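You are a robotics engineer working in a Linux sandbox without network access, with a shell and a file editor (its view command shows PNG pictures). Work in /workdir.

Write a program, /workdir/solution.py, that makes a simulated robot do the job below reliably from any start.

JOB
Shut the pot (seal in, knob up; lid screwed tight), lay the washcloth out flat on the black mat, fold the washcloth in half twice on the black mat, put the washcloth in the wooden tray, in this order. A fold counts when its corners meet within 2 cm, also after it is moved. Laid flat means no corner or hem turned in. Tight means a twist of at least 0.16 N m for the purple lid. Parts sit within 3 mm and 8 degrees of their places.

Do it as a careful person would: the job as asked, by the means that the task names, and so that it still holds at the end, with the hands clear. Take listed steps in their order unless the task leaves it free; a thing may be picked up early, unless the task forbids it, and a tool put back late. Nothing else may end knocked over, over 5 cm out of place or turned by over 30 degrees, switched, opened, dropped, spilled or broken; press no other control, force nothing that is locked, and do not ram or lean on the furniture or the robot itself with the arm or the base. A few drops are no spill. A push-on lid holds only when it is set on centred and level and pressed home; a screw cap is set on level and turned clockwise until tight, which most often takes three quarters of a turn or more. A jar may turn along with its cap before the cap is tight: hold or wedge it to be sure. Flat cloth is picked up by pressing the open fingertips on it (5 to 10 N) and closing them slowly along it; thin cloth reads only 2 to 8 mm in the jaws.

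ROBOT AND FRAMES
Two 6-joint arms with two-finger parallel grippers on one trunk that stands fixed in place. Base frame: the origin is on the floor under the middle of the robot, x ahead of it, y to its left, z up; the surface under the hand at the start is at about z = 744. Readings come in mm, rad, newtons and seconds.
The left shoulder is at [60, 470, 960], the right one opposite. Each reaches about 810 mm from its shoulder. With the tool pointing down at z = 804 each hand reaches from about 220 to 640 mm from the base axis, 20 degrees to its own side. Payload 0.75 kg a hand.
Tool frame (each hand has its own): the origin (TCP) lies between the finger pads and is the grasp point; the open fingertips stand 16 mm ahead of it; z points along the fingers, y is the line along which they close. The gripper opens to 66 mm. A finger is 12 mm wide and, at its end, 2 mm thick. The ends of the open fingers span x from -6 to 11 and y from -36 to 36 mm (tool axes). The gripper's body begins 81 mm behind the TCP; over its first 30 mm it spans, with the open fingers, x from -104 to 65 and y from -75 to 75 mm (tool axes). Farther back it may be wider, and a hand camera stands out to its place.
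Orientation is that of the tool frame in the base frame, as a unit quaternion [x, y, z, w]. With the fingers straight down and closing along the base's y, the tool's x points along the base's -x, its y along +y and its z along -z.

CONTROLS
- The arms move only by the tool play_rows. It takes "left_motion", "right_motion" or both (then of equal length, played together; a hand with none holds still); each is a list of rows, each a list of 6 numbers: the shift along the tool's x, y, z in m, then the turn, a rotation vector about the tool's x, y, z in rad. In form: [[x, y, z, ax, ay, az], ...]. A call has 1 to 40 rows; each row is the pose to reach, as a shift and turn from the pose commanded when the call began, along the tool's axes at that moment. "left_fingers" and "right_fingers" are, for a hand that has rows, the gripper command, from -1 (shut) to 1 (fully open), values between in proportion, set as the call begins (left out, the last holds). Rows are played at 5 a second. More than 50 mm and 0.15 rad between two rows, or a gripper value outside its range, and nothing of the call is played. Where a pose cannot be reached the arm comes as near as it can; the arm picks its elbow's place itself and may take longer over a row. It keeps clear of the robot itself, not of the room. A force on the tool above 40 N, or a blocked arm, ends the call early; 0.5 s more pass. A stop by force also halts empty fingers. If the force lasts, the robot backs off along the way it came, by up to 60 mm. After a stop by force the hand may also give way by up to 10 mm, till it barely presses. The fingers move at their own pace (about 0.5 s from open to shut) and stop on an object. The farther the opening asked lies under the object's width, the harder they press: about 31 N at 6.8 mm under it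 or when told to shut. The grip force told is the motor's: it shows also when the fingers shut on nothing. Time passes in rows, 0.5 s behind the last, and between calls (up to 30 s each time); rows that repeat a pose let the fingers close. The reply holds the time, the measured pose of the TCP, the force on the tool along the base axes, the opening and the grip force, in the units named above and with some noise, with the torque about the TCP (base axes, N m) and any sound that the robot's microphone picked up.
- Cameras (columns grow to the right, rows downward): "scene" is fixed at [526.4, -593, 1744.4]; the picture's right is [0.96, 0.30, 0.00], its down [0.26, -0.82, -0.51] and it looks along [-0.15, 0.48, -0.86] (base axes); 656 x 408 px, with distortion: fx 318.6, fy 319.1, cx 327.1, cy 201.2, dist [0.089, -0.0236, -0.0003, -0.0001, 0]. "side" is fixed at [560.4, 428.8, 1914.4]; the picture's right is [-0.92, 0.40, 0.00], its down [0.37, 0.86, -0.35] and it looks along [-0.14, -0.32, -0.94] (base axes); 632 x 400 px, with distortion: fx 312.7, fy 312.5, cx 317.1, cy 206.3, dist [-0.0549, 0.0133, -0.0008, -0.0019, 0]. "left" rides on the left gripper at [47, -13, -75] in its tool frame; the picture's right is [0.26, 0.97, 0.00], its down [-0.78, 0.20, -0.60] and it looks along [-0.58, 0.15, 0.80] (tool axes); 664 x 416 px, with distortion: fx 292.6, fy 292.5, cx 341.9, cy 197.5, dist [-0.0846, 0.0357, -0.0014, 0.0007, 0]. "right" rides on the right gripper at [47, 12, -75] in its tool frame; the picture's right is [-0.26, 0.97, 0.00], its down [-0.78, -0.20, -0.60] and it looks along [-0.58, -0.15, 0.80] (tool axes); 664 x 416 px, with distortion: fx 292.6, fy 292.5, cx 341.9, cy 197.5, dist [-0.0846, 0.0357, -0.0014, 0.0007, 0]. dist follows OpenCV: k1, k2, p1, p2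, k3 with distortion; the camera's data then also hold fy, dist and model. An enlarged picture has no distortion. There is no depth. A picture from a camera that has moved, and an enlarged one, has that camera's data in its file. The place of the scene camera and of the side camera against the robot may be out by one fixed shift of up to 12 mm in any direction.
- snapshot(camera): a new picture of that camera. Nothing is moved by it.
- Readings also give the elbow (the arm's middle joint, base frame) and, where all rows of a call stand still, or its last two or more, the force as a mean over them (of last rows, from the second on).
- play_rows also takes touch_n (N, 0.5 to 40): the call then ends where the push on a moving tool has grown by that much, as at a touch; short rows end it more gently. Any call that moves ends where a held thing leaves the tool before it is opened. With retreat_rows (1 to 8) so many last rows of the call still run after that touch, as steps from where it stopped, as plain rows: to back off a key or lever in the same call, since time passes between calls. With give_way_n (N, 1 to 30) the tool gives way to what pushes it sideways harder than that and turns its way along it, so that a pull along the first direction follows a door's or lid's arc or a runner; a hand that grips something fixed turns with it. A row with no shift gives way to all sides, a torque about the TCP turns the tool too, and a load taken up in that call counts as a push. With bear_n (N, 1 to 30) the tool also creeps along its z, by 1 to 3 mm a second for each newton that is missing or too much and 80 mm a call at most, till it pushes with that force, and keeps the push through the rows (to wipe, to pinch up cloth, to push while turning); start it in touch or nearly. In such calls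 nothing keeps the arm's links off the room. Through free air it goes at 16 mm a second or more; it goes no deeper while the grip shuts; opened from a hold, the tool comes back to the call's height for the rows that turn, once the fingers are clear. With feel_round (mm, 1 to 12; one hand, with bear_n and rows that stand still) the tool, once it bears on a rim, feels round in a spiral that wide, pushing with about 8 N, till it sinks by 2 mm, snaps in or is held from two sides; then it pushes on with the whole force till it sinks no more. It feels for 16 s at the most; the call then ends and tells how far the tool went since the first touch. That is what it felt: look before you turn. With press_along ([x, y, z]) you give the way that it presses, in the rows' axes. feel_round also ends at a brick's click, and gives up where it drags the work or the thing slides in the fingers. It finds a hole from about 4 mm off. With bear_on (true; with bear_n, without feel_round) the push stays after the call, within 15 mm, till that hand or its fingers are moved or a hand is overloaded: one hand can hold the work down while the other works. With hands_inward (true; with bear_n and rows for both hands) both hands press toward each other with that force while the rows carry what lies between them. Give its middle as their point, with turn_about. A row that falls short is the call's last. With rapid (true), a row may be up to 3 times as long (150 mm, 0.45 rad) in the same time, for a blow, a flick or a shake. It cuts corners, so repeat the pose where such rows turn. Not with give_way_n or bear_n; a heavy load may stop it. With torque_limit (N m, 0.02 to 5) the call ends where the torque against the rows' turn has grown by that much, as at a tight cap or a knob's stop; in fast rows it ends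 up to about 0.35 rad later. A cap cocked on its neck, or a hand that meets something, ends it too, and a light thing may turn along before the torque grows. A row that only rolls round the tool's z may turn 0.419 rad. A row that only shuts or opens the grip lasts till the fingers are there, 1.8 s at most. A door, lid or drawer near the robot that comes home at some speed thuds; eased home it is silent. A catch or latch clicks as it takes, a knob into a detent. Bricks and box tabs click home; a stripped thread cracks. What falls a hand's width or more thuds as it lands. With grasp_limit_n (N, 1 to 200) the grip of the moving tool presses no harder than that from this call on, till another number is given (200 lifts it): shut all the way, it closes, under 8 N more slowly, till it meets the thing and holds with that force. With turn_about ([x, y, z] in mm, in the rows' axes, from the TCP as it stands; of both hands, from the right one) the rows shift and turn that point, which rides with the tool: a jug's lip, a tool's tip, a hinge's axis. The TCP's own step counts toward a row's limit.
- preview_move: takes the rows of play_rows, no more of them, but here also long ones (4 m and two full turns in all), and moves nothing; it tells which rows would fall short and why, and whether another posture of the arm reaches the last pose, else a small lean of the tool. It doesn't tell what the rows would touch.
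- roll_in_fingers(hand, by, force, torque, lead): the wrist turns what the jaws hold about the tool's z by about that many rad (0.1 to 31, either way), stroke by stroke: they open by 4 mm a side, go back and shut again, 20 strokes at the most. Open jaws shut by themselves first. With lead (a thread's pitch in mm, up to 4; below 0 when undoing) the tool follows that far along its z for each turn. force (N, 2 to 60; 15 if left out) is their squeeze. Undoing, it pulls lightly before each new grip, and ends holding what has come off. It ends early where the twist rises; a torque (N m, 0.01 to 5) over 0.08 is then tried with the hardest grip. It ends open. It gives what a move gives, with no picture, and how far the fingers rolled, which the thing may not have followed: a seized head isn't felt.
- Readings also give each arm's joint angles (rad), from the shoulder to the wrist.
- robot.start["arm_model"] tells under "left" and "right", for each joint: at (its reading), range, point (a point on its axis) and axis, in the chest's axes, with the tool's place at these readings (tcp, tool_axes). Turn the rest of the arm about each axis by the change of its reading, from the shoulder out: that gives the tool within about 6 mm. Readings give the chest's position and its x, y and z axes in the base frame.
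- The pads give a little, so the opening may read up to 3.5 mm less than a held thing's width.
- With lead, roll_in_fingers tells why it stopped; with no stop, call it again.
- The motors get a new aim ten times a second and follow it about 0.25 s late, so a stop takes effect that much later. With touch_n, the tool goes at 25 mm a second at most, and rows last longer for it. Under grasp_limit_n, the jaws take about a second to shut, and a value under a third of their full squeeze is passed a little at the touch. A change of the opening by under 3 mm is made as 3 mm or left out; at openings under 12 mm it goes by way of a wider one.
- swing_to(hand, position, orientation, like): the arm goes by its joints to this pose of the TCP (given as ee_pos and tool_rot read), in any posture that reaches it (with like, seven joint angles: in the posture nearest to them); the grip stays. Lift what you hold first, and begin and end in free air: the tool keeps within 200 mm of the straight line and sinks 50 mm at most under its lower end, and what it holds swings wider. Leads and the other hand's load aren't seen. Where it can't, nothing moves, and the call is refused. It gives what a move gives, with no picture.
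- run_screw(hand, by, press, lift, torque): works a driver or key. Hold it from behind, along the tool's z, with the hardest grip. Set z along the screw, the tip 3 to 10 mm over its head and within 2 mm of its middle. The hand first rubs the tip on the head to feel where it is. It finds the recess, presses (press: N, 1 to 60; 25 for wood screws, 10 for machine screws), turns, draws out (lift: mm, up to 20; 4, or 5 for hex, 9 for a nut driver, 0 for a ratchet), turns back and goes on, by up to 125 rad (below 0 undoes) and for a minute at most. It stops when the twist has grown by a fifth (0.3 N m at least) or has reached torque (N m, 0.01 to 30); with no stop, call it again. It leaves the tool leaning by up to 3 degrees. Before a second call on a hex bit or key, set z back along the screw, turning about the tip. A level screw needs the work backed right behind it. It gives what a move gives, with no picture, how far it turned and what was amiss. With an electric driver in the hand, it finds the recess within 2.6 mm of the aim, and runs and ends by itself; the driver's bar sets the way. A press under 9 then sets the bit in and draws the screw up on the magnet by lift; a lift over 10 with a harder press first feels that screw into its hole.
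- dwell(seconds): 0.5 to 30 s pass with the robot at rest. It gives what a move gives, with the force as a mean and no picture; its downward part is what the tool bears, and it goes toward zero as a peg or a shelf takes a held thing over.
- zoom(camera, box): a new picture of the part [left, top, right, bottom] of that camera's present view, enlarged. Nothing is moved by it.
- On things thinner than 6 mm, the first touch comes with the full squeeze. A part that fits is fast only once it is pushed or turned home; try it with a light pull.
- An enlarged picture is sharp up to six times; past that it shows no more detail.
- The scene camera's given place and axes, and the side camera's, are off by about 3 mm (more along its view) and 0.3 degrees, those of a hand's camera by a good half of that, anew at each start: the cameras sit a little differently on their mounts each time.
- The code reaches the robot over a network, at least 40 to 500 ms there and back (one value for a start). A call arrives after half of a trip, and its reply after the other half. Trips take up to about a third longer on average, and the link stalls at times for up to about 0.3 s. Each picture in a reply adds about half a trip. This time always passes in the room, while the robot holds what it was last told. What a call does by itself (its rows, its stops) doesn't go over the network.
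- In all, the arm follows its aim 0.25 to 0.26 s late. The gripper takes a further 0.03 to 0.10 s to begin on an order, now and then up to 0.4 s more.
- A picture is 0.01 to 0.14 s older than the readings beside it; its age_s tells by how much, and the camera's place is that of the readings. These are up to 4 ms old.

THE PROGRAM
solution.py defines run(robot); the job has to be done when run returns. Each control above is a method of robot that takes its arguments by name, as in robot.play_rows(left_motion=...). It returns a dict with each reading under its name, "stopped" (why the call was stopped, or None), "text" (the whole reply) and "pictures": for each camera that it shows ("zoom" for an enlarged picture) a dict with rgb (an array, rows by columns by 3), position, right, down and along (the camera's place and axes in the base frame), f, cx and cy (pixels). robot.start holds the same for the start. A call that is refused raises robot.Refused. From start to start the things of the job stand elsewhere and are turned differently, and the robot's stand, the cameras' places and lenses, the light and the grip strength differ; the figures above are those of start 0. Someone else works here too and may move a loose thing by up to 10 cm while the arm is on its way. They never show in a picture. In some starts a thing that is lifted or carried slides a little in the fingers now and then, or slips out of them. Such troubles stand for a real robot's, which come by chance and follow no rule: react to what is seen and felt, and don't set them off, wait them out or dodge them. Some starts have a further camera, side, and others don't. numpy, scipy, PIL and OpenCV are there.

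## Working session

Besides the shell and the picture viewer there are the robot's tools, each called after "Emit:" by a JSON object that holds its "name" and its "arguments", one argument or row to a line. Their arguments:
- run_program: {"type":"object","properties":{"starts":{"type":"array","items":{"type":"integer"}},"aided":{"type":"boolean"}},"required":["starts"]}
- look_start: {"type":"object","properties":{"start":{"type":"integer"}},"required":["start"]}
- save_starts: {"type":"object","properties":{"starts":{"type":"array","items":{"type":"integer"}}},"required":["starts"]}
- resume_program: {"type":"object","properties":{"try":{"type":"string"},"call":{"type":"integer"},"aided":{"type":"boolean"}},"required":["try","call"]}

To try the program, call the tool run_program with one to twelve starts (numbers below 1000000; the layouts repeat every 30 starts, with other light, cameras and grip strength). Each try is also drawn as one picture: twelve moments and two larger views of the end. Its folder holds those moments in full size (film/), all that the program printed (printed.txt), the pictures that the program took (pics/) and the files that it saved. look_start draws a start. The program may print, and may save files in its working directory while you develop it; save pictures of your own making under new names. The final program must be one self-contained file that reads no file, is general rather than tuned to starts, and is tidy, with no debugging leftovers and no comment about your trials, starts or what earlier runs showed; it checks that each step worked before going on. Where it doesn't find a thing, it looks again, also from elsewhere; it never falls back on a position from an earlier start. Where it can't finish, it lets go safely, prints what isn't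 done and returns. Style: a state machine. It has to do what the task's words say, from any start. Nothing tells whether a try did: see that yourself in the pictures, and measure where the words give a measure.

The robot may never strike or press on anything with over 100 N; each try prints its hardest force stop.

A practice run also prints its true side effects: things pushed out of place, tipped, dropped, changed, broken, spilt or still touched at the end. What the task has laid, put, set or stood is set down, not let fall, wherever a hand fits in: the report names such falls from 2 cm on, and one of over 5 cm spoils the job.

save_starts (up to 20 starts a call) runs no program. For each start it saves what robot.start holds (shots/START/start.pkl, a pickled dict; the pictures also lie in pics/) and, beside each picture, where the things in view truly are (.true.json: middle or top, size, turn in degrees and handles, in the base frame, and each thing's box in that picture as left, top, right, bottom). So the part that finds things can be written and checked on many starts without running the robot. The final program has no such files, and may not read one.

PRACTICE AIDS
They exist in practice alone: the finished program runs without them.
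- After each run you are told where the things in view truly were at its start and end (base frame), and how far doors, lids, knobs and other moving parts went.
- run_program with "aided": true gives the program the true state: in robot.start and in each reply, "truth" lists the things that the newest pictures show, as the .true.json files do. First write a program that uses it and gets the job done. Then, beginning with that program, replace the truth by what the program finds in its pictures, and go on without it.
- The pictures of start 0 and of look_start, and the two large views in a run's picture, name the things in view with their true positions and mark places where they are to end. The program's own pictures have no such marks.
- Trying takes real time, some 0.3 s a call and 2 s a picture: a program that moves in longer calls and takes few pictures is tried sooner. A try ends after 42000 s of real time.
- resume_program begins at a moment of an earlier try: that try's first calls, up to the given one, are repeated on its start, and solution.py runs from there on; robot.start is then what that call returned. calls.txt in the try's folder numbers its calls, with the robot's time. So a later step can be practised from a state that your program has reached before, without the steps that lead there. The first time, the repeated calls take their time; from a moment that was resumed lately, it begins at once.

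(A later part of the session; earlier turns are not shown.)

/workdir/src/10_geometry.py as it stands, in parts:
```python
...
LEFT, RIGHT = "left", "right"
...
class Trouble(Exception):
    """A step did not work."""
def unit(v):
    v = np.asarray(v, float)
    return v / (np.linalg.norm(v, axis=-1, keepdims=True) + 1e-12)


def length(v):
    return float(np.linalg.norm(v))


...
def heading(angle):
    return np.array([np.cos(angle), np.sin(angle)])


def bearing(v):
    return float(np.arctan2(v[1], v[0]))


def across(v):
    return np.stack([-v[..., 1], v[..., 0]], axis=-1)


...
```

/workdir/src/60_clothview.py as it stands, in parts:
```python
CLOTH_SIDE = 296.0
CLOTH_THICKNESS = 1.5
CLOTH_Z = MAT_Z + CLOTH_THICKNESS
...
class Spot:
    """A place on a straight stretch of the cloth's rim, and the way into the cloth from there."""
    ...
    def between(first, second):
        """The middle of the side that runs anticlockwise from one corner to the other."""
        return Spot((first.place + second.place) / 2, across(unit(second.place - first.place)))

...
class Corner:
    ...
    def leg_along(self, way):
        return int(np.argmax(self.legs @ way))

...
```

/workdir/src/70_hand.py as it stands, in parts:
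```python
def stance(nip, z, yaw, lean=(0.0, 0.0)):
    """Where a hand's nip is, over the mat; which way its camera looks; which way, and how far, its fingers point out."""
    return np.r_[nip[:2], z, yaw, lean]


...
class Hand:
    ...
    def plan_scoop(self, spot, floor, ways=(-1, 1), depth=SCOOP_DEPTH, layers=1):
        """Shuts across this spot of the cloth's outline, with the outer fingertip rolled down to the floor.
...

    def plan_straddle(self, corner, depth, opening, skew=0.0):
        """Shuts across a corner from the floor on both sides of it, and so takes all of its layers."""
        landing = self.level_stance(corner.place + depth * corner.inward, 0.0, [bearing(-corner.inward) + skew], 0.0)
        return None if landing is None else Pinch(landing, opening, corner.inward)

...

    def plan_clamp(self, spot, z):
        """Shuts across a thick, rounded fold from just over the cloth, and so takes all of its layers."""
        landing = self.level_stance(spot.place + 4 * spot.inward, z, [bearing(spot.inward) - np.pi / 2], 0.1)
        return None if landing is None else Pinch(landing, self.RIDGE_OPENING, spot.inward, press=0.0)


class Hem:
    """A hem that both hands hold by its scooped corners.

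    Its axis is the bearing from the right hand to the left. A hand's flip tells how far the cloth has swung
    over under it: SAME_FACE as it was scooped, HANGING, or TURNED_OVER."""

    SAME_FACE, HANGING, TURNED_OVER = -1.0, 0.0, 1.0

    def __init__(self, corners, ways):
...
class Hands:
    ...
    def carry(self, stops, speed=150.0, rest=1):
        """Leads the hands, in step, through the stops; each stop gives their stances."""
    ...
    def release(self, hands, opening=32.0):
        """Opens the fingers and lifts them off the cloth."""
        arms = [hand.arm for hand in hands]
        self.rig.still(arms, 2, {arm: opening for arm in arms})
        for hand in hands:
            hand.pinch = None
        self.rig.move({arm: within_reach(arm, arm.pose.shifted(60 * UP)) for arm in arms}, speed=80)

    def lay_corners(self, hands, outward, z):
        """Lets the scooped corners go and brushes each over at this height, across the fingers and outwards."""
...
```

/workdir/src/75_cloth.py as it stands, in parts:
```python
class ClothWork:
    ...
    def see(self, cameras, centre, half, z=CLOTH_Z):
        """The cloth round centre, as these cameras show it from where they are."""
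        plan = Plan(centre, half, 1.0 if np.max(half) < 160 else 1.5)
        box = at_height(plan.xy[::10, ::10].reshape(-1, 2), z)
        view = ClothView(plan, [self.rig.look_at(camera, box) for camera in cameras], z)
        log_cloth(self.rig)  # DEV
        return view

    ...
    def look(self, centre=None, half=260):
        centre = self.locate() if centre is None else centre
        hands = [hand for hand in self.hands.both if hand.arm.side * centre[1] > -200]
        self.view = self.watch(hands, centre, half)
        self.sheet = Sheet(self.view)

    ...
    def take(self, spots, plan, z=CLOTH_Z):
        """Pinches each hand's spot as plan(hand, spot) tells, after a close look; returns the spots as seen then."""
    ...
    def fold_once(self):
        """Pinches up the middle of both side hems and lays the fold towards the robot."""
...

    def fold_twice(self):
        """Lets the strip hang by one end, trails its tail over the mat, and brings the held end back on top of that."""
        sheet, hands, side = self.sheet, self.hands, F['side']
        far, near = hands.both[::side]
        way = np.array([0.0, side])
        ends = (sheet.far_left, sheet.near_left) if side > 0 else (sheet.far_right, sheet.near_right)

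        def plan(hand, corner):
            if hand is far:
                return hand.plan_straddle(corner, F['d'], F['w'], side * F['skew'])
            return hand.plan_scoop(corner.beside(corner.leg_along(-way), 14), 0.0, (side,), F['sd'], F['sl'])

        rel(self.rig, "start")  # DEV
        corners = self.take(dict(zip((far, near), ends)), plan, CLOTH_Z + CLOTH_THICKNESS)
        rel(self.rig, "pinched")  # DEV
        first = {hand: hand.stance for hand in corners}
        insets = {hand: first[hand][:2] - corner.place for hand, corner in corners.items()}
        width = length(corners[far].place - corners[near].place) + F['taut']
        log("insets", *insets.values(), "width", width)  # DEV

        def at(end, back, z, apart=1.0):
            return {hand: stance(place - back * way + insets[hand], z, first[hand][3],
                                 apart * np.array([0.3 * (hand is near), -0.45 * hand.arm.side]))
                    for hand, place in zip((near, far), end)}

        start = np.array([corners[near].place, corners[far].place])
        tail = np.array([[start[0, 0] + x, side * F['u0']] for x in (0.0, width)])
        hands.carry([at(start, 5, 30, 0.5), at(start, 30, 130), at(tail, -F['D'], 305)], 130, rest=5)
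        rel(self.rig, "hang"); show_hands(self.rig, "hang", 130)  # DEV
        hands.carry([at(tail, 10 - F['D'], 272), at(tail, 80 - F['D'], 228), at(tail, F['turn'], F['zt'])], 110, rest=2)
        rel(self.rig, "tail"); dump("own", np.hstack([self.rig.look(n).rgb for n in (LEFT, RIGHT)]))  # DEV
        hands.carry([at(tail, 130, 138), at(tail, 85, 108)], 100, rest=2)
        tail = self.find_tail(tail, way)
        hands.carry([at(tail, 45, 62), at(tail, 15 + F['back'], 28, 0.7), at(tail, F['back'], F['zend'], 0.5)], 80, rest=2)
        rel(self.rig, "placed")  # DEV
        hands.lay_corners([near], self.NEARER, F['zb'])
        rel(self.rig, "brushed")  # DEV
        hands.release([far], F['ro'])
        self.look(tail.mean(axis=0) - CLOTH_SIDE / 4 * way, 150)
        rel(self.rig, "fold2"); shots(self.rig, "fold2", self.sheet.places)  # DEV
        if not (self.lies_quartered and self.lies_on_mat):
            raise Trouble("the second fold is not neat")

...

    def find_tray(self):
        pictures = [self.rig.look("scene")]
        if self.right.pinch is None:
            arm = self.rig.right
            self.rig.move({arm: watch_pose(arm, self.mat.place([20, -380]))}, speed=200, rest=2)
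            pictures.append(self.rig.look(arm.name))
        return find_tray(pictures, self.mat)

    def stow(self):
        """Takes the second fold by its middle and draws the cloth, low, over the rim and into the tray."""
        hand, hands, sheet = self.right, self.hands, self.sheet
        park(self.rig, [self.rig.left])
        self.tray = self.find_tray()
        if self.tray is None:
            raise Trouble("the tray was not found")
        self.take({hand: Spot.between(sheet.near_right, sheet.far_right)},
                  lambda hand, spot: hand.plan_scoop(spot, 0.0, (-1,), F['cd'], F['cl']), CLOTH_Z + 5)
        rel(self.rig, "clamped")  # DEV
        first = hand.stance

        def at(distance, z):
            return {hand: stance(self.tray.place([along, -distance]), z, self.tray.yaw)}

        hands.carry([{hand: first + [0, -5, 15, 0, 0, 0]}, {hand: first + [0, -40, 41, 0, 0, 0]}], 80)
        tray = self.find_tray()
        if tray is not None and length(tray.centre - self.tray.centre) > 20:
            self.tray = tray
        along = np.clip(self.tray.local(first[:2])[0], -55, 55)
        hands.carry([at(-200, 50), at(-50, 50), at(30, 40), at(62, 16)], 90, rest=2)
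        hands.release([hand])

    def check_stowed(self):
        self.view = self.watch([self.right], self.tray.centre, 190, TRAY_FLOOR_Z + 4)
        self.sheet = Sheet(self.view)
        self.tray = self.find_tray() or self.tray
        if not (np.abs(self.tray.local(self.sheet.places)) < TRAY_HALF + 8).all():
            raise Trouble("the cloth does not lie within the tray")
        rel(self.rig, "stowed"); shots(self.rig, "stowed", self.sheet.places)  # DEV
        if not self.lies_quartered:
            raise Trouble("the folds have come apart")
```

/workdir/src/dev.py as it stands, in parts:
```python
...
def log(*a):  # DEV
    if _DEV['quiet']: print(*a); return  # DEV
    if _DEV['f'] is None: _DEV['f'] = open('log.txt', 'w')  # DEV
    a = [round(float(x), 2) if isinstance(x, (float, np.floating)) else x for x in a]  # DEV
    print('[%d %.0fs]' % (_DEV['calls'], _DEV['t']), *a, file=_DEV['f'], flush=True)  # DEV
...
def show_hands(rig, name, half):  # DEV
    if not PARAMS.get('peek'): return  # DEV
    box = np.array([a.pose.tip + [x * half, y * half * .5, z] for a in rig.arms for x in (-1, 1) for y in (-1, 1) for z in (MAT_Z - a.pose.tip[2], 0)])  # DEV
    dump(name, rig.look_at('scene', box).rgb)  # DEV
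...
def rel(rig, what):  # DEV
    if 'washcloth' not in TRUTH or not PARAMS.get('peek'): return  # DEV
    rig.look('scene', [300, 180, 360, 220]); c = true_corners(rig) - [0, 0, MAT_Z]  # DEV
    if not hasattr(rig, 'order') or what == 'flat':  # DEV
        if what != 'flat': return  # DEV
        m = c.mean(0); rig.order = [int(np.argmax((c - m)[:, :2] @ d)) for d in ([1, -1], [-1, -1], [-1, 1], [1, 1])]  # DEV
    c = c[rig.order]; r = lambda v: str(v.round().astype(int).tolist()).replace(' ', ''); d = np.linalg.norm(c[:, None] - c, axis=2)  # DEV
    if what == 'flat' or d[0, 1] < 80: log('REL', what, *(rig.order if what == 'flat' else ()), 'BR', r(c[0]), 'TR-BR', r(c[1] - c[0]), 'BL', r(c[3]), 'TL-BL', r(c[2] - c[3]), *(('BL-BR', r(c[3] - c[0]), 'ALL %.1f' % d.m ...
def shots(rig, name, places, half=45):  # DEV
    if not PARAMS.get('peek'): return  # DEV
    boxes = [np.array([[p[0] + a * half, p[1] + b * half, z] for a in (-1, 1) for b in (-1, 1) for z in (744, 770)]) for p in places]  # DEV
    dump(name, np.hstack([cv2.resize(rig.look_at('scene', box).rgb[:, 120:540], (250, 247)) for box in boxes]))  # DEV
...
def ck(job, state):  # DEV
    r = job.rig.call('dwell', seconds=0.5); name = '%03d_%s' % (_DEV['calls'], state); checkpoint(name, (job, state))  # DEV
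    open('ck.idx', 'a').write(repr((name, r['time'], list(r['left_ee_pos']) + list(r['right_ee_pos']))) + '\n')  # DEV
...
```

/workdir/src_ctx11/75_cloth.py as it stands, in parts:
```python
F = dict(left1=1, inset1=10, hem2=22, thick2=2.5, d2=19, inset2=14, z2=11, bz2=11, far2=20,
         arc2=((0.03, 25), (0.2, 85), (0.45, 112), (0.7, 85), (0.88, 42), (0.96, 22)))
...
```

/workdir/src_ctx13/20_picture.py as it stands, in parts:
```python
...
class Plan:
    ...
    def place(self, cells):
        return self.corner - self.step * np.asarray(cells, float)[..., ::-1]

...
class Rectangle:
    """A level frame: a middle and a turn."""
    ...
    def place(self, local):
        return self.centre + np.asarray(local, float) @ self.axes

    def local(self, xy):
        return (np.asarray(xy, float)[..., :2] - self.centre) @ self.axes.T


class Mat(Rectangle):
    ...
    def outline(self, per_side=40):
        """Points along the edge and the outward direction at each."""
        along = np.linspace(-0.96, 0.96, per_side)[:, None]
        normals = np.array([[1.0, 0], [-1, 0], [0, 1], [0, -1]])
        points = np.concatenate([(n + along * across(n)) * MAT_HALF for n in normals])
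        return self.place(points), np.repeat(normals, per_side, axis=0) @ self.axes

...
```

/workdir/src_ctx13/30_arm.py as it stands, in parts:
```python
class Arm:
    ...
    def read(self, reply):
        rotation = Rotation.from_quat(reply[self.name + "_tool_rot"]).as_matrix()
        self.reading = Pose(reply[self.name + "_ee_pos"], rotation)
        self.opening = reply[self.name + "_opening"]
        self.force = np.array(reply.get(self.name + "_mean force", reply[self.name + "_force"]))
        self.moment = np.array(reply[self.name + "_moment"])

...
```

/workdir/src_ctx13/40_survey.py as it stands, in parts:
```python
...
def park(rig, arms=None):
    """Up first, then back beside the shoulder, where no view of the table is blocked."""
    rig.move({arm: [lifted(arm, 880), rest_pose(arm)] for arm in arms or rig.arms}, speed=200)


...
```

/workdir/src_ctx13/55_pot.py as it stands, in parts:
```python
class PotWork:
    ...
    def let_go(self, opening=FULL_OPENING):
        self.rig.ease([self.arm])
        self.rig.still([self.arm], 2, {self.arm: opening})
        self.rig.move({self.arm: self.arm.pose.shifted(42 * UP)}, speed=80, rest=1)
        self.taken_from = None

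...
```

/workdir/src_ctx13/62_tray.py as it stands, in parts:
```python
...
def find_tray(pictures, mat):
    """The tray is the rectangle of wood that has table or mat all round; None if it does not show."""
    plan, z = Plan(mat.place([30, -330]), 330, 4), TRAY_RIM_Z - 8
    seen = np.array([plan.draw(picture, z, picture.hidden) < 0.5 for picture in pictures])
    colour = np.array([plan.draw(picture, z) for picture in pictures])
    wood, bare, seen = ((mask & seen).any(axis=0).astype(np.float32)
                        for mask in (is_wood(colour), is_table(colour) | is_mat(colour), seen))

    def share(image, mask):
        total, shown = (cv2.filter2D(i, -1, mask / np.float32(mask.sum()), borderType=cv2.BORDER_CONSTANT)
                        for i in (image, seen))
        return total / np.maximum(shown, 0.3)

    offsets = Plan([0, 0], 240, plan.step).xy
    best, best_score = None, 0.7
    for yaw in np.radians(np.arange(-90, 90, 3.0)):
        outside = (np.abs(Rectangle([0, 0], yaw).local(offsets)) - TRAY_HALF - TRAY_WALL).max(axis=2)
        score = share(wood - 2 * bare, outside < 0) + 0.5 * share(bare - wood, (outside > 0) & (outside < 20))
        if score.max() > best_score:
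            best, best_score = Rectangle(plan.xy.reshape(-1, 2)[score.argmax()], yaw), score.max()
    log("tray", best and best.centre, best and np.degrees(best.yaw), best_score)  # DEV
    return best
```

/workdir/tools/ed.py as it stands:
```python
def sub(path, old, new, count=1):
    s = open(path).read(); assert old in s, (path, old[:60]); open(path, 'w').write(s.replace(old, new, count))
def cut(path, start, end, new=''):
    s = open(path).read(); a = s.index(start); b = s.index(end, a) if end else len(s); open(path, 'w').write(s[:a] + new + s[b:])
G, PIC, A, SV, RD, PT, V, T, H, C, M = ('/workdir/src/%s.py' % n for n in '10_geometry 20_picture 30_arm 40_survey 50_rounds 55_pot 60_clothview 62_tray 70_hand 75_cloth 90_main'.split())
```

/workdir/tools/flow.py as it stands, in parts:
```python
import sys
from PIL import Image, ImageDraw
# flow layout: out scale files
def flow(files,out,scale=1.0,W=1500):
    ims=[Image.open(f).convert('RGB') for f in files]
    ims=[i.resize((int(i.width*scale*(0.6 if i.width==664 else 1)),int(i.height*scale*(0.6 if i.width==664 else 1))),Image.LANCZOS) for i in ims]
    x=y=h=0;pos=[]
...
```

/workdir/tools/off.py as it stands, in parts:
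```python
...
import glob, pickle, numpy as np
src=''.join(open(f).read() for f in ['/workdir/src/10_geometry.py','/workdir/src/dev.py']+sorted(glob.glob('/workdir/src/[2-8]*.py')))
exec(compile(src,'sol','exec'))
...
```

```bash
cd /workdir
PYTHONPATH=tools python3 - <<'E'
from ed import *
cut(C,'    def fold_twice(self):','    def find_tray(self):','''    def fold_twice(self):
        """Lets the strip hang by its right end, trails its tail over the mat, and brings that end back on top of it.

        The strip is turned on the way, so that the four corners come to point at the tray."""
        hands, near, far = self.hands, self.left, self.right

        def plan(hand, corner):
            if hand is far:
                return hand.plan_straddle(corner, F['d'], F['w'])
            return hand.plan_scoop(corner.beside(corner.leg_along(-self.RIGHTWARDS), 14), 0.0, (-1,), F['sd'], F['sl'])

        rel(self.rig, "start")  # DEV
        corners = self.take({near: self.sheet.near_right, far: self.sheet.far_right}, plan, CLOTH_Z + CLOTH_THICKNESS)
        rel(self.rig, "pinched")  # DEV
        first = {hand: hand.stance for hand in corners}
        start = End(corners[near].place, bearing(corners[far].place - corners[near].place))
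        leans = {near: np.array([0.3, -0.45]), far: np.array([0.0, 0.45])}

        def at(end, back, z, apart=1.0):
            return {hand: stance(end.place(start.local(held[:2]) + [0, back]), z, held[3] + end.yaw - start.yaw,
                                 apart * leans[hand] @ end.axes) for hand, held in first.items()}

        middle = np.maximum(self.mat.centre - [75, 90], [410, -55])
        tail = End(Rectangle(middle, F['phi']).place([-CLOTH_SIDE / 4] * 2), F['phi'])
        hands.carry([at(start, 5, 30, 0.5), at(start, 30, 130), at(tail, -F['D'], 305)], 130, rest=5)
        rel(self.rig, "hang"); show_hands(self.rig, "hang", 130)  # DEV
        hands.carry([at(tail, 10 - F['D'], 272), at(tail, 80 - F['D'], 228), at(tail, F['turn'], F['zt'])], 110, rest=2)
        hands.carry([at(tail, 130, 138), at(tail, 85, 108)], 100, rest=2)
        rel(self.rig, "tail")  # DEV
        tail = self.find_tail(tail)
        tail = End(tail.place([F['out'], F['back']]), tail.yaw)
        hands.carry([at(tail, 45, 62), at(tail, 15, 28, 0.7), at(tail, 0, F['zend'], 0.5)], 80, rest=2)
        rel(self.rig, "placed")  # DEV
        hands.lay_corners([near], -tail.axes[0], F['zb'])
        hands.release([far], F['ro'])
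        self.look(tail.place([CLOTH_SIDE / 4] * 2), 150)
        rel(self.rig, "fold2"); shots(self.rig, "fold2", self.sheet.places)  # DEV
        if not (self.lies_quartered and self.lies_on_mat):
            raise Trouble("the second fold is not neat")

    def find_tail(self, tail):
        """The end of the strip's tail, as the hands see it from under the end that they hold."""
        view = self.see((LEFT, RIGHT), tail.place([74, 20]), 120, CLOTH_Z + CLOTH_THICKNESS)
        corners = [corner for corner in view.corners + view.true_corners
                   if length(corner.place - tail.centre) < 50 and corner.inward @ unit(tail.axes.sum(axis=0)) > 0.9]
        if not corners:
            return tail
        corner = max(corners, key=lambda corner: corner.score)
        course = unit(corner.legs[corner.leg_along(tail.axes[0])] + tail.axes[0])
        for reach in (8, 5):
            offsets = view.outline[view.clear] - corner.place
            beside = offsets[(np.abs(offsets @ across(course)) < reach) & (offsets @ course > 0)]
            course = unit(np.linalg.norm(beside, axis=1) @ beside + 5000 * course)
        log("TAIL", len(beside), "off plan", tail.local(corner.place), np.degrees(bearing(course) - tail.yaw), "far", corner.place + 148 * course)  # DEV
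        return End(corner.place, bearing(course))

''')
s=open(C).read().replace('End(','Rectangle('); open(C,'w').write(s)
cut(C,'    def stow(self):','    def check_stowed(self):','''    def stow(self):
        """Takes all four corners at once and draws the cloth, low, over the rim and into the tray."""
        hand, hands = self.right, self.hands
        park(self.rig, [self.rig.left])
        self.tray = self.find_tray()
        if self.tray is None:
            raise Trouble("the tray was not found")
        corner = min(self.sheet.corners, key=lambda corner: corner.place[1])
        self.take({hand: corner}, lambda hand, corner: hand.plan_straddle(corner, F['cd'], F['cw']), CLOTH_Z + 3)
        rel(self.rig, "clamped")  # DEV
        first = hand.stance
        hands.carry([{hand: stance(first[:2] + distance * heading(first[3]), z, first[3])}
                     for distance, z in ((5, 15), (30, 41))], 80)
        tray = self.find_tray()
        if tray is not None and length(tray.centre - self.tray.centre) > 20:
            self.tray = tray
        way = self.tray.yaw - F['dir']
        along = np.clip(self.tray.local(first[:2])[0] + 110, -60, 40)
        end = self.tray.place([along, 0]) + (CLOTH_SIDE / 8 ** 0.5 - F['cd']) * heading(way)

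        def at(back, z):
            return {hand: stance(end - back * heading(way), z, way)}

        hands.carry([at(200, 50), at(100, 48), at(35, 32), at(0, F['sz'])], 90, rest=2)
        rel(self.rig, "in tray")  # DEV
        hands.release([hand], F['so'])
        rel(self.rig, "released")  # DEV
        self.pointed = end + F['cd'] * heading(way)

''')
sub(H,'''depth, opening, skew=0.0):''','depth, opening):')
sub(H,"[bearing(-corner.inward) + skew], 0.0)","[bearing(-corner.inward)], 0.1)")
cut(H,'    def plan_clamp','class Hem:','\n')
s=open('src/dev.py').read()
import re
s=re.sub(r"F = dict\(.*?\)  # DEV","F = dict(d=13, w=52, cd=22, cw=66, bias=2.5, sd=16, sl=1.3, phi=-0.6, D=105, turn=150, zt=160, back=-2, out=2, zend=10, zb=8, ro=18, dir=0.85, sz=10, so=24)  # DEV",s,1)
open('src/dev.py','w').write(s)
E
grep -n "class Rectangle" -A22 src/20_picture.py; cat > exp/z2.py <<'E'
def experiment(job):
    self = job.cloth
    if self.sheet.sides.min() > 200: self.fold_once(); ck(job, 'fold_twice')
    if self.sheet.sides.max() > 200:
        try: self.fold_twice()
        except Trouble as t: log('TROUBLE', t); job.let_go()
        ck(job, 'stow')
    if F.get('stow', 1) and self.sheet.sides.max() < 200: self.stow(); self.check_stowed()
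E
```

```text
88:class Rectangle:
89-    """A level frame: a middle and a turn."""
90-
91-    def __init__(self, centre, yaw=0.0):
92-        self.centre = np.asarray(centre, float)
93-        self.yaw = float(yaw)
94-        self.axes = np.array([heading(yaw), across(heading(yaw))])
95-
96-    def place(self, local):
97-        return self.centre + np.asarray(local, float) @ self.axes
98-
99-    def local(self, xy):
100-        return (np.asarray(xy, float)[..., :2] - self.centre) @ self.axes.T
101-
102-
103-class Mat(Rectangle):
104-    def holds(self, xy, margin=0.0):
105-        return bool((np.abs(self.local(xy)) < MAT_HALF - margin).all())
106-
107-    def outline(self, per_side=40):
108-        """Points along the edge and the outward direction at each."""
109-        along = np.linspace(-0.96, 0.96, per_side)[:, None]
110-        normals = np.array([[1.0, 0], [-1, 0], [0, 1], [0, -1]])<stdin>:95: DeprecationWarning: 'count' is passed as positional argument
```

```bash
cd /workdir && ./mk 'peek=1' exp/z2.py
```

```text
(no output)
```

Emit:
{"name": "resume_program", "arguments": {
  "try": "121_start24",
  "call": 110,
  "aided": true
}}

```text
start 24: the program ran to its end; ended at 247 s after 63 calls; force stops 1, the hardest at 40 N; side effects: none; picture: runs/131_start24/film.png
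truly, at the start (base frame, mm): body butter pot middle [332.0, 393.0, 766.0], turned -32.0 degrees; white seal middle [302.0, 480.0, 746.0], turned 97.0 degrees; purple lid middle [416.0, 602.0, 750.0], turned 58.0 degrees; washcloth middle [567.0, 470.0, 764.0], its own corners [[575.0, 477.0, 741.0], [606.0, 374.0, 748.0], [503.0, 510.0, 741.0], [573.0, 600.0, 745.0]], 23% lying open; black mat top [490.0, 100.0, 744.0], turned -90.0 degrees; cloth tray top [522.0, -302.0, 746.0], turned -96.0 degrees
truly, at the end (base frame, mm): body butter pot middle [332.0, 393.0, 766.0], turned -32.0 degrees; white seal middle [302.0, 480.0, 746.0], turned 97.0 degrees; purple lid middle [416.0, 602.0, 750.0], turned 58.0 degrees; washcloth middle [521.0, -296.0, 758.0], its own corners [[572.0, -372.0, 755.0], [572.0, -387.0, 764.0], [570.0, -361.0, 747.0], [556.0, -378.0, 750.0]], 21% lying open; black mat top [490.0, 100.0, 744.0], turned -90.0 degrees; cloth tray top [522.0, -302.0, 746.0], turned -96.0 degrees; wooden tray middle [522.0, -302.0, 754.0], turned -96.0 degrees
EXC
```

Emit:
{"name": "resume_program", "arguments": {
  "try": "099_start6",
  "call": 103,
  "aided": true
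}}

```text
start 6: the program ran to its end; ended at 174 s after 6 calls; force stops 0; side effects: none; picture: runs/132_start6/film.png
truly, at the start (base frame, mm): body butter pot middle [339.0, 287.0, 766.0], turned 37.0 degrees; white seal middle [325.0, 370.0, 746.0], turned 32.0 degrees; purple lid middle [331.0, 462.0, 750.0], turned 60.0 degrees; washcloth middle [572.0, 396.0, 761.0], its own corners [[605.0, 395.0, 743.0], [622.0, 312.0, 747.0], [533.0, 378.0, 741.0], [511.0, 536.0, 752.0]], 26% lying open; black mat top [490.0, 0.0, 744.0], turned -90.0 degrees; cloth tray top [465.0, -400.0, 746.0], turned -85.0 degrees
truly, at the end (base frame, mm): body butter pot middle [339.0, 287.0, 766.0], turned 37.0 degrees; white seal middle [325.0, 370.0, 746.0], turned 32.0 degrees; purple lid middle [331.0, 462.0, 750.0], turned 60.0 degrees; washcloth middle [405.0, 54.0, 747.0], its own corners [[476.0, -96.0, 746.0], [473.0, -93.0, 745.0], [467.0, 201.0, 745.0], [468.0, 196.0, 759.0]], 50% lying open; black mat top [490.0, 0.0, 744.0], turned -90.0 degrees; cloth tray top [465.0, -400.0, 746.0], turned -85.0 degrees; wooden tray middle [465.0, -400.0, 754.0], turned -85.0 degrees
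```

```bash
cd /workdir; G='REL\|shut\|TAIL\|VAR\|TROU\|Error\|stopped\|Trouble' X='REL start\|REL hang' W=150 ./lg 131 132; ls runs/131*/*.jpg | xargs -n1 basename | tr '\n' ' '
```

```text
== runs/131_start24/
[117 180s]   shut left 2.2 moved [ 8.7 -3.7  1.9] roll 4.8 [-3.1  5.3  8.9]
[117 180s]   shut right 1.4 moved [-0.3  0.8  1.4] roll 0.14 [-1.9 -1.2 12.9]
[120 180s] REL pinched BR [449,-94,13] TR-BR [3,-3,-12] BL [464,189,10] TL-BL [-1,4,-9]
[126 192s] REL tail BR [471,-10,110] TR-BR [3,0,-12] BL [440,-91,1] TL-BL [-18,-4,0]
[128 192s] TAIL 12 off plan [  9.  -22.7] 9.93 far [436.4 -94. ]
[130 196s] REL placed BR [432,-83,28] TR-BR [2,-2,-12] BL [440,-91,1] TL-BL [-18,-4,0] BL-BR [8,-8,-27] ALL 31.2 xy 18.4
[139 213s] REL fold2 BR [429,-95,12] TR-BR [5,8,-9] BL [440,-91,1] TL-BL [-26,-4,0] BL-BR [11,4,-11] ALL 26.3 xy 26.3
[153 229s]    stopped: stopped in row 1 (right hand): the force on the tool passed its limit at 40 N (the readings are from after the stop); the comma
[153 229s]   shut right 12.6 moved [-4.6  2.2  1.5] roll -0.19 [-3.8 -3.3 16.2]
[155 229s] REL clamped BR [422,-94,21] TR-BR [2,10,-15] BL [423,-81,1] TL-BL [-1,-2,5] BL-BR [1,13,-20] ALL 23.9 xy 13.0
[159 237s] REL in tray BR [564,-378,32] TR-BR [-3,10,-15] BL [560,-365,13] TL-BL [-1,-3,5] BL-BR [-4,13,-19] ALL 23.4 xy 13.6
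[162 240s] REL released BR [562,-387,20] TR-BR [0,15,-9] BL [560,-361,3] TL-BL [-14,-17,3] BL-BR [-2,26,-17] ALL 31.1 xy 26.1
[169 245s] REL stowed BR [562,-387,20] TR-BR [0,15,-9] BL [560,-361,3] TL-BL [-14,-17,3] BL-BR [-2,26,-17] ALL 31.1 xy 26.1
    raise Trouble("the folds have come apart")
<run_path>.Trouble: the folds have come apart
== runs/132_start6/
[108 173s]    stopped: stopped in row 5 (left hand): the arm was blocked (hand on the other arm); the commanded pose is now the measured one
[108 173s] TROUBLE the hand did not get to the cloth
d113_view.jpg d114_view.jpg d119_peek.jpg d123_hang.jpg d128_view.jpg d138_view.jpg d143_fold2.jpg d150_view.jpg d154_peek.jpg d165_view.jpg d173_stowed.jpg 
```

```bash
cd /workdir && python3 tools/flow.py 1.0 runs/131_start24/d1{23_hang,28_view,54_peek,43_fold2,73_stowed,65_view}.jpg; G='landed\|carried\|stopped\|sheet\|close' W=190 ./lg 131 132
```

```text
== runs/131_start24/
[113 174s]   close look left [ 313.3 -105.6] [-1.3  0.1] err [-143.2   -3.7]
[114 174s]   close look right [ 461.  -106.1] [-0.4  1.3] err [ 2.3 -2.1]
[116 179s]   landed left [317.4 -91.7   1.5] off [ 3.3 -4.2  1.6] yaw -92.55 lean [  4.5 -11.7] roll 4.77 [-7.7 12.6 10.7]
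[116 179s]   landed right [451.5 -95.6   0. ] off [0.1 1.4 1.3] yaw -45.72 lean [ 0. -0.] roll 0.19 [-2.  -1.3 11.9]
[121 186s]   carried left 1.8 [264.6 -95.1 296.5] off [-0.6  0.1 -8.5] yaw -127.16 tilt 33.68
[121 186s]   carried right 1.4 [ 366.1 -166.9  304.3] off [-2.4 -1.1 -0.7] yaw -80.33 tilt 25.61
[124 190s]   carried left 1.8 [410.4 111.9 169.6] off [ 1.3 -3.3  9.6] yaw -127.16 tilt 32.43
[124 190s]   carried right 1.4 [514.1  43.9 160.8] off [ 1.6 -0.7  0.8] yaw -80.33 tilt 38.79
[125 192s]   carried left 1.8 [372.7  61.  108.1] off [ 0.2 -0.6  0.1] yaw -127.16 tilt 31.17
[125 192s]   carried right 1.4 [474.8  -6.3 100.4] off [-0.9  2.7 -7.6] yaw -80.33 tilt 25.88
[129 196s]   carried left 1.8 [321.1 -29.    8.5] off [ 1.4  3.1 -1.5] yaw -117.23 tilt 15.03
[129 196s]   carried right 1.4 [434.2 -81.3  16.8] off [0.6 2.5 6.8] yaw -70.41 tilt 13.49
[138 213s] sheet [409.3  -2.5] sides [152.2 148.5 148.5 150. ] fill 0.976 gaps [ 1.1  3.6  5.  13. ] shown 1.0 turn -33.29 scores [0.0, -0.1, 0.8, 0.0]
[150 224s]   close look right [ 432.3 -104.6] [-0.1  2. ] err [ 2.9 -7.8]
[152 228s]   landed right [427.6 -81.    0. ] off [2.6 1.8 2.8] yaw -77.95 lean [ 0. -0.] roll 0.34 [ 0.1 -0.6 11.3]
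[153 229s]    stopped: stopped in row 1 (right hand): the force on the tool passed its limit at 40 N (the readings are from after the stop); the commanded pose is now the measured one
[156 231s]   carried right 4.3 [427.6 -99.9  51.7] off [-1.6  8.2 10.7] yaw -77.95 tilt 0.77
[158 237s]   carried right 4.3 [ 560.8 -365.6   13.9] off [3.  5.3 3.9] yaw -54.7 tilt 0.96
[165 244s] sheet [ 511.9 -291.2] sides [150.9  98.  152.  139. ] fill 1.000 gaps [2.2 5.  1.2 4.3] shown 1.0 turn -13.35 scores [0.0, 0.0, 0.0, 0.6]
    if F.get('stow', 1) and self.sheet.sides.max() < 200: self.stow(); self.check_stowed()
== runs/132_start6/
[106 171s]   close look left [ 334.7 -103.5] [-3.4 -3.7] err [-145.9   -5. ]
[107 171s]   close look right [ 479.5 -103.5] [-0.9  1.4] err [1.5 0.2]
[108 173s]    stopped: stopped in row 5 (left hand): the arm was blocked (hand on the other arm); the commanded pose is now the measured one
```

View /workdir/viz/a.png

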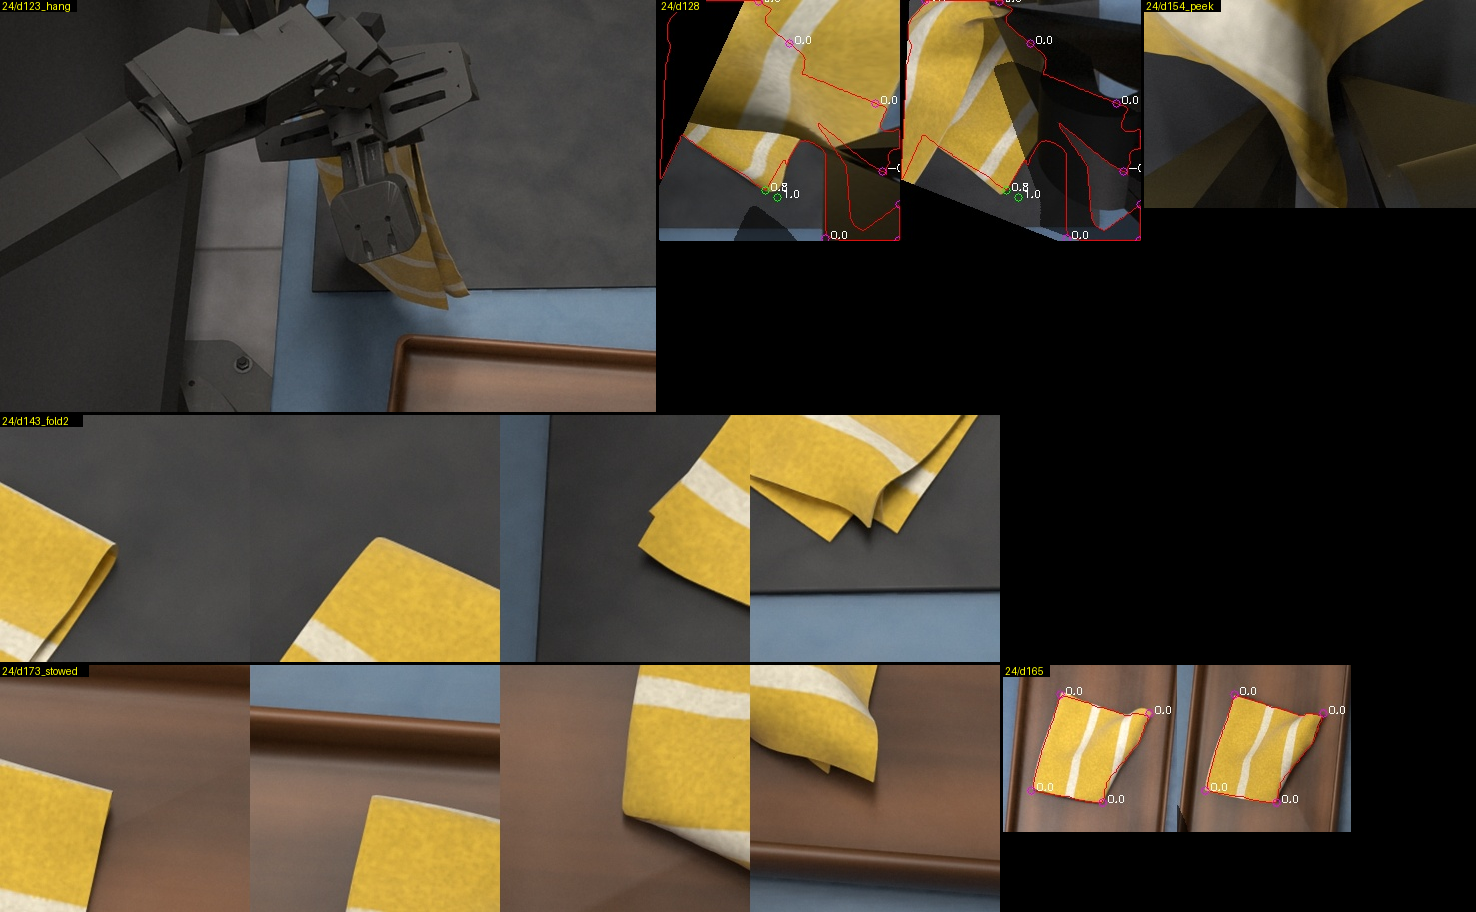

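```bash
cd /workdir
cp src/75_cloth.py exp/75_cloth_sideR.py; cat runs/127_start24/ck.idx | cut -c1-30; cat > exp/s1.py <<'E'
F.update(cd=22, cl=4, cz=0, cp=6, cm=6.5, ch=50, sz=12, brush=0, cdraw=1.0)
def experiment(job):
    self = job.cloth; rig = job.rig
    hand, hands, sheet = self.right, self.hands, self.sheet
    rel(rig, 'start')
    park(self.rig, [self.rig.left])
    self.tray = self.find_tray()
    def plan(hand, spot):
        hand.SCOOP_MARGIN = F['cm']
        p = hand.plan_scoop(spot, F['cz'], (-1,), F['cd'], F['cl']); p.press = F['cp']; p.draw = p.draw * F['cdraw']
        return p
    self.take({hand: Spot.between(sheet.near_right, sheet.far_right)}, plan, CLOTH_Z + 5)
    rel(self.rig, "clamped")
    first = hand.stance
    def at(distance, z):
        return {hand: stance(self.tray.place([along, -distance]), z, self.tray.yaw)}
    hands.carry([{hand: first + [0, -5, 15, 0, 0, 0]}, {hand: first + [0, -40, 41, 0, 0, 0]}], 80)
    rel(rig, 'lifted')
    along = np.clip(self.tray.local(first[:2])[0], -55, 55)
    hands.carry([at(-170, F['ch']), at(-50, F['ch']), at(20, 38), at(74 - F['cd'] + 4, F['sz'])], 90, rest=2)
    rel(rig, 'in tray')
    if F['brush']: hands.lay_corners([hand], -self.tray.axes[1], F['brush'])
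    else: hands.release([hand], 24)
    self.check_stowed()
E
echo "['133', dict(), dict(cd=30, cl=3.5, brush=10)]" > queue.txt; ./mk 'peek=1,queue=1' exp/s1.py
```

```text
('147_stow', 208.7, [277.6, 14
```

Emit:
{"name": "resume_program", "arguments": {
  "try": "127_start24",
  "call": 37,
  "aided": true
}}

```text
start 24: the program ran to its end; ended at 55 s after 5 calls; force stops 0; side effects: washcloth is still touched; picture: runs/133_start24/film.png
truly, at the start (base frame, mm): body butter pot middle [332.0, 393.0, 766.0], turned -32.0 degrees; white seal middle [302.0, 480.0, 746.0], turned 97.0 degrees; purple lid middle [416.0, 602.0, 750.0], turned 58.0 degrees; washcloth middle [567.0, 470.0, 764.0], its own corners [[575.0, 477.0, 741.0], [606.0, 374.0, 748.0], [503.0, 510.0, 741.0], [573.0, 600.0, 745.0]], 23% lying open; black mat top [490.0, 100.0, 744.0], turned -90.0 degrees; cloth tray top [522.0, -302.0, 746.0], turned -96.0 degrees
truly, at the end (base frame, mm): body butter pot middle [332.0, 393.0, 766.0], turned -32.0 degrees; white seal middle [302.0, 480.0, 746.0], turned 97.0 degrees; purple lid middle [416.0, 602.0, 750.0], turned 58.0 degrees; washcloth middle [312.0, 404.0, 892.0], its own corners [[334.0, 366.0, 741.0], [275.0, 348.0, 835.0], [265.0, 451.0, 1014.0], [300.0, 474.0, 805.0]], 13% lying open; black mat top [490.0, 100.0, 744.0], turned -90.0 degrees; cloth tray top [522.0, -302.0, 746.0], turned -96.0 degrees; wooden tray middle [522.0, -302.0, 754.0], turned -96.0 degrees
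EXC
```

```bash
cd /workdir && tail -3 runs/127_start24/calls.txt | cut -c1-150; ls runs | tail -2; G='REL\|shut\|landed\|VAR\|Error\|stopped\|Trouble\|resumed\|sheet' W=170 ./lg 133
```

```text
145 207.4 s zoom
146 207.5 s zoom
147 208.7 s dwell
132_start6
133_start24
== runs/133_start24/
[40 50s] resumed (np.float64(285.09999999999997), '/workdir/runs/117_start1/ck_040_find_cloth.pkl')
[40 50s] VAR 0 {}
    self.take({hand: Spot.between(sheet.near_right, sheet.far_right)}, plan, CLOTH_Z + 5)
AttributeError: 'NoneType' object has no attribute 'press' and no __dict__ for setting new attributes
```

```bash
cd /workdir && echo "['134', dict(), dict(cd=30, cl=3.5, brush=10)]" > queue.txt
```

```text
(no output)
```

Emit:
{"name": "resume_program", "arguments": {
  "try": "127_start24",
  "call": 147,
  "aided": true
}}

```text
start 24: the program ran to its end; ended at 231 s after 13 calls; force stops 0; side effects: none; picture: runs/134_start24/film.png
truly, at the start (base frame, mm): body butter pot middle [332.0, 393.0, 766.0], turned -32.0 degrees; white seal middle [302.0, 480.0, 746.0], turned 97.0 degrees; purple lid middle [416.0, 602.0, 750.0], turned 58.0 degrees; washcloth middle [567.0, 470.0, 764.0], its own corners [[575.0, 477.0, 741.0], [606.0, 374.0, 748.0], [503.0, 510.0, 741.0], [573.0, 600.0, 745.0]], 23% lying open; black mat top [490.0, 100.0, 744.0], turned -90.0 degrees; cloth tray top [522.0, -302.0, 746.0], turned -96.0 degrees
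truly, at the end (base frame, mm): body butter pot middle [332.0, 393.0, 766.0], turned -32.0 degrees; white seal middle [302.0, 480.0, 746.0], turned 97.0 degrees; purple lid middle [416.0, 602.0, 750.0], turned 58.0 degrees; washcloth middle [384.0, -17.0, 749.0], its own corners [[448.0, 57.0, 746.0], [453.0, 48.0, 745.0], [442.0, 53.0, 759.0], [445.0, 54.0, 748.0]], 26% lying open; black mat top [490.0, 100.0, 744.0], turned -90.0 degrees; cloth tray top [522.0, -302.0, 746.0], turned -96.0 degrees; wooden tray middle [522.0, -302.0, 754.0], turned -96.0 degrees
EXC
```

Emit:
{"name": "resume_program", "arguments": {
  "try": "127_start24",
  "call": 147,
  "aided": true
}}

```text
start 24: the program ran to its end; ended at 245 s after 24 calls; force stops 0; side effects: none; picture: runs/135_start24/film.png
truly, at the start (base frame, mm): body butter pot middle [332.0, 393.0, 766.0], turned -32.0 degrees; white seal middle [302.0, 480.0, 746.0], turned 97.0 degrees; purple lid middle [416.0, 602.0, 750.0], turned 58.0 degrees; washcloth middle [567.0, 470.0, 764.0], its own corners [[575.0, 477.0, 741.0], [606.0, 374.0, 748.0], [503.0, 510.0, 741.0], [573.0, 600.0, 745.0]], 23% lying open; black mat top [490.0, 100.0, 744.0], turned -90.0 degrees; cloth tray top [522.0, -302.0, 746.0], turned -96.0 degrees
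truly, at the end (base frame, mm): body butter pot middle [332.0, 393.0, 766.0], turned -32.0 degrees; white seal middle [302.0, 480.0, 746.0], turned 97.0 degrees; purple lid middle [416.0, 602.0, 750.0], turned 58.0 degrees; washcloth middle [458.0, -267.0, 753.0], its own corners [[515.0, -190.0, 775.0], [521.0, -194.0, 765.0], [531.0, -250.0, 761.0], [507.0, -189.0, 777.0]], 29% lying open; black mat top [490.0, 100.0, 744.0], turned -90.0 degrees; cloth tray top [522.0, -302.0, 746.0], turned -96.0 degrees; wooden tray middle [522.0, -302.0, 754.0], turned -96.0 degrees
EXC
```

```bash
cd /workdir && G='REL\|shut\|landed\|VAR\|Error\|stopped\|Trouble\|resumed\|sheet' W=170 ./lg 134 135;  python3 tools/flow.py 0.8 runs/13[45]_start24/d*_{peek,stowed}.jpg
```

```text
== runs/134_start24/
[147 209s] resumed (np.float64(0.2999999999999545), '/workdir/runs/127_start24/ck_147_stow.pkl')
[147 209s] VAR 0 {}
[148 209s] REL start BR [443,48,1] TR-BR [-6,8,2] BL [431,49,17] TL-BL [3,2,-12] BL-BR [-12,1,16] ALL 20.0 xy 12.0
[156 222s]   landed right [375.5 -77.5   3.5] off [5.6 5.9 3.4] yaw 2.46 lean [-0.5 12.1] roll 11.48 [ -9.9 -16.6  21.7]
[157 228s]   shut right 2.9 moved [8.2 6.4 1. ] roll 11.47 [ -4.4 -11.2  16.2]
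[159 228s] REL clamped BR [443,48,1] TR-BR [-5,9,1] BL [432,53,15] TL-BL [3,1,-11] BL-BR [-11,5,14] ALL 18.5 xy 12.1
[160 231s]    stopped: stopped in row 5 (right hand): the held thing left the tool; the commanded pose is now the measured one
    raise Trouble("the cloth slipped or the hand was stopped")
<run_path>.Trouble: the cloth slipped or the hand was stopped
== runs/135_start24/
[147 209s] resumed (np.float64(0.2999999999999545), '/workdir/runs/127_start24/ck_147_stow.pkl')
[147 209s] VAR 1 {'cd': 30, 'cl': 3.5, 'brush': 10}
[148 209s] REL start BR [443,48,1] TR-BR [-6,8,2] BL [431,49,17] TL-BL [3,2,-12] BL-BR [-12,1,16] ALL 20.0 xy 12.0
[156 222s]   landed right [375.3 -74.1   3.1] off [6.3 7.6 3.2] yaw 2.46 lean [-0.4  8.2] roll 7.38 [-10.2 -15.8  21.6]
[157 228s]   shut right 4.0 moved [9.5 9.  1.7] roll 7.69 [ -3.5 -10.3  15.5]
[159 228s] REL clamped BR [443,48,1] TR-BR [-5,10,1] BL [436,42,16] TL-BL [-1,13,-12] BL-BR [-7,-6,15] ALL 21.4 xy 16.1
[161 231s] REL lifted BR [443,48,1] TR-BR [-6,8,2] BL [445,-8,14] TL-BL [-12,61,-9] BL-BR [2,-56,13] ALL 65.4 xy 64.5
[163 236s] REL in tray BR [510,-194,25] TR-BR [-7,4,9] BL [523,-243,17] TL-BL [-27,54,19] BL-BR [13,-49,-8] ALL 63.3 xy 60.4
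[168 243s] sheet [ 482.  -267.9] sides [347.1 150.3 147.7 238.1] fill 0.659 gaps [25.  10.7  1.   3.4] shown 1.0 turn -7.47 scores [0.0, 0.0, 0.0, 1.0]
    raise Trouble("the cloth does not lie within the tray")
<run_path>.Trouble: the cloth does not lie within the trayTraceback (most recent call last):
  File "/workdir/tools/flow.py", line 15, in <module>
    flow(sys.argv[2:],'/workdir/viz/a.png',float(sys.argv[1]))
    ~~~~^^^^^^^^^^^^^^^^^^^^^^^^^^^^^^^^^^^^^^^^^^^^^^^^^^^^^^
  File "/workdir/tools/flow.py", line 5, in flow
    ims=[Image.open(f).convert('RGB') for f in files]
         ~~~~~~~~~~^^^
    fp = builtins.open(filename, "rb")
FileNotFoundError: [Errno 2] No such file or directory: 'runs/13[45]_start24/d*_stowed.jpg'
```

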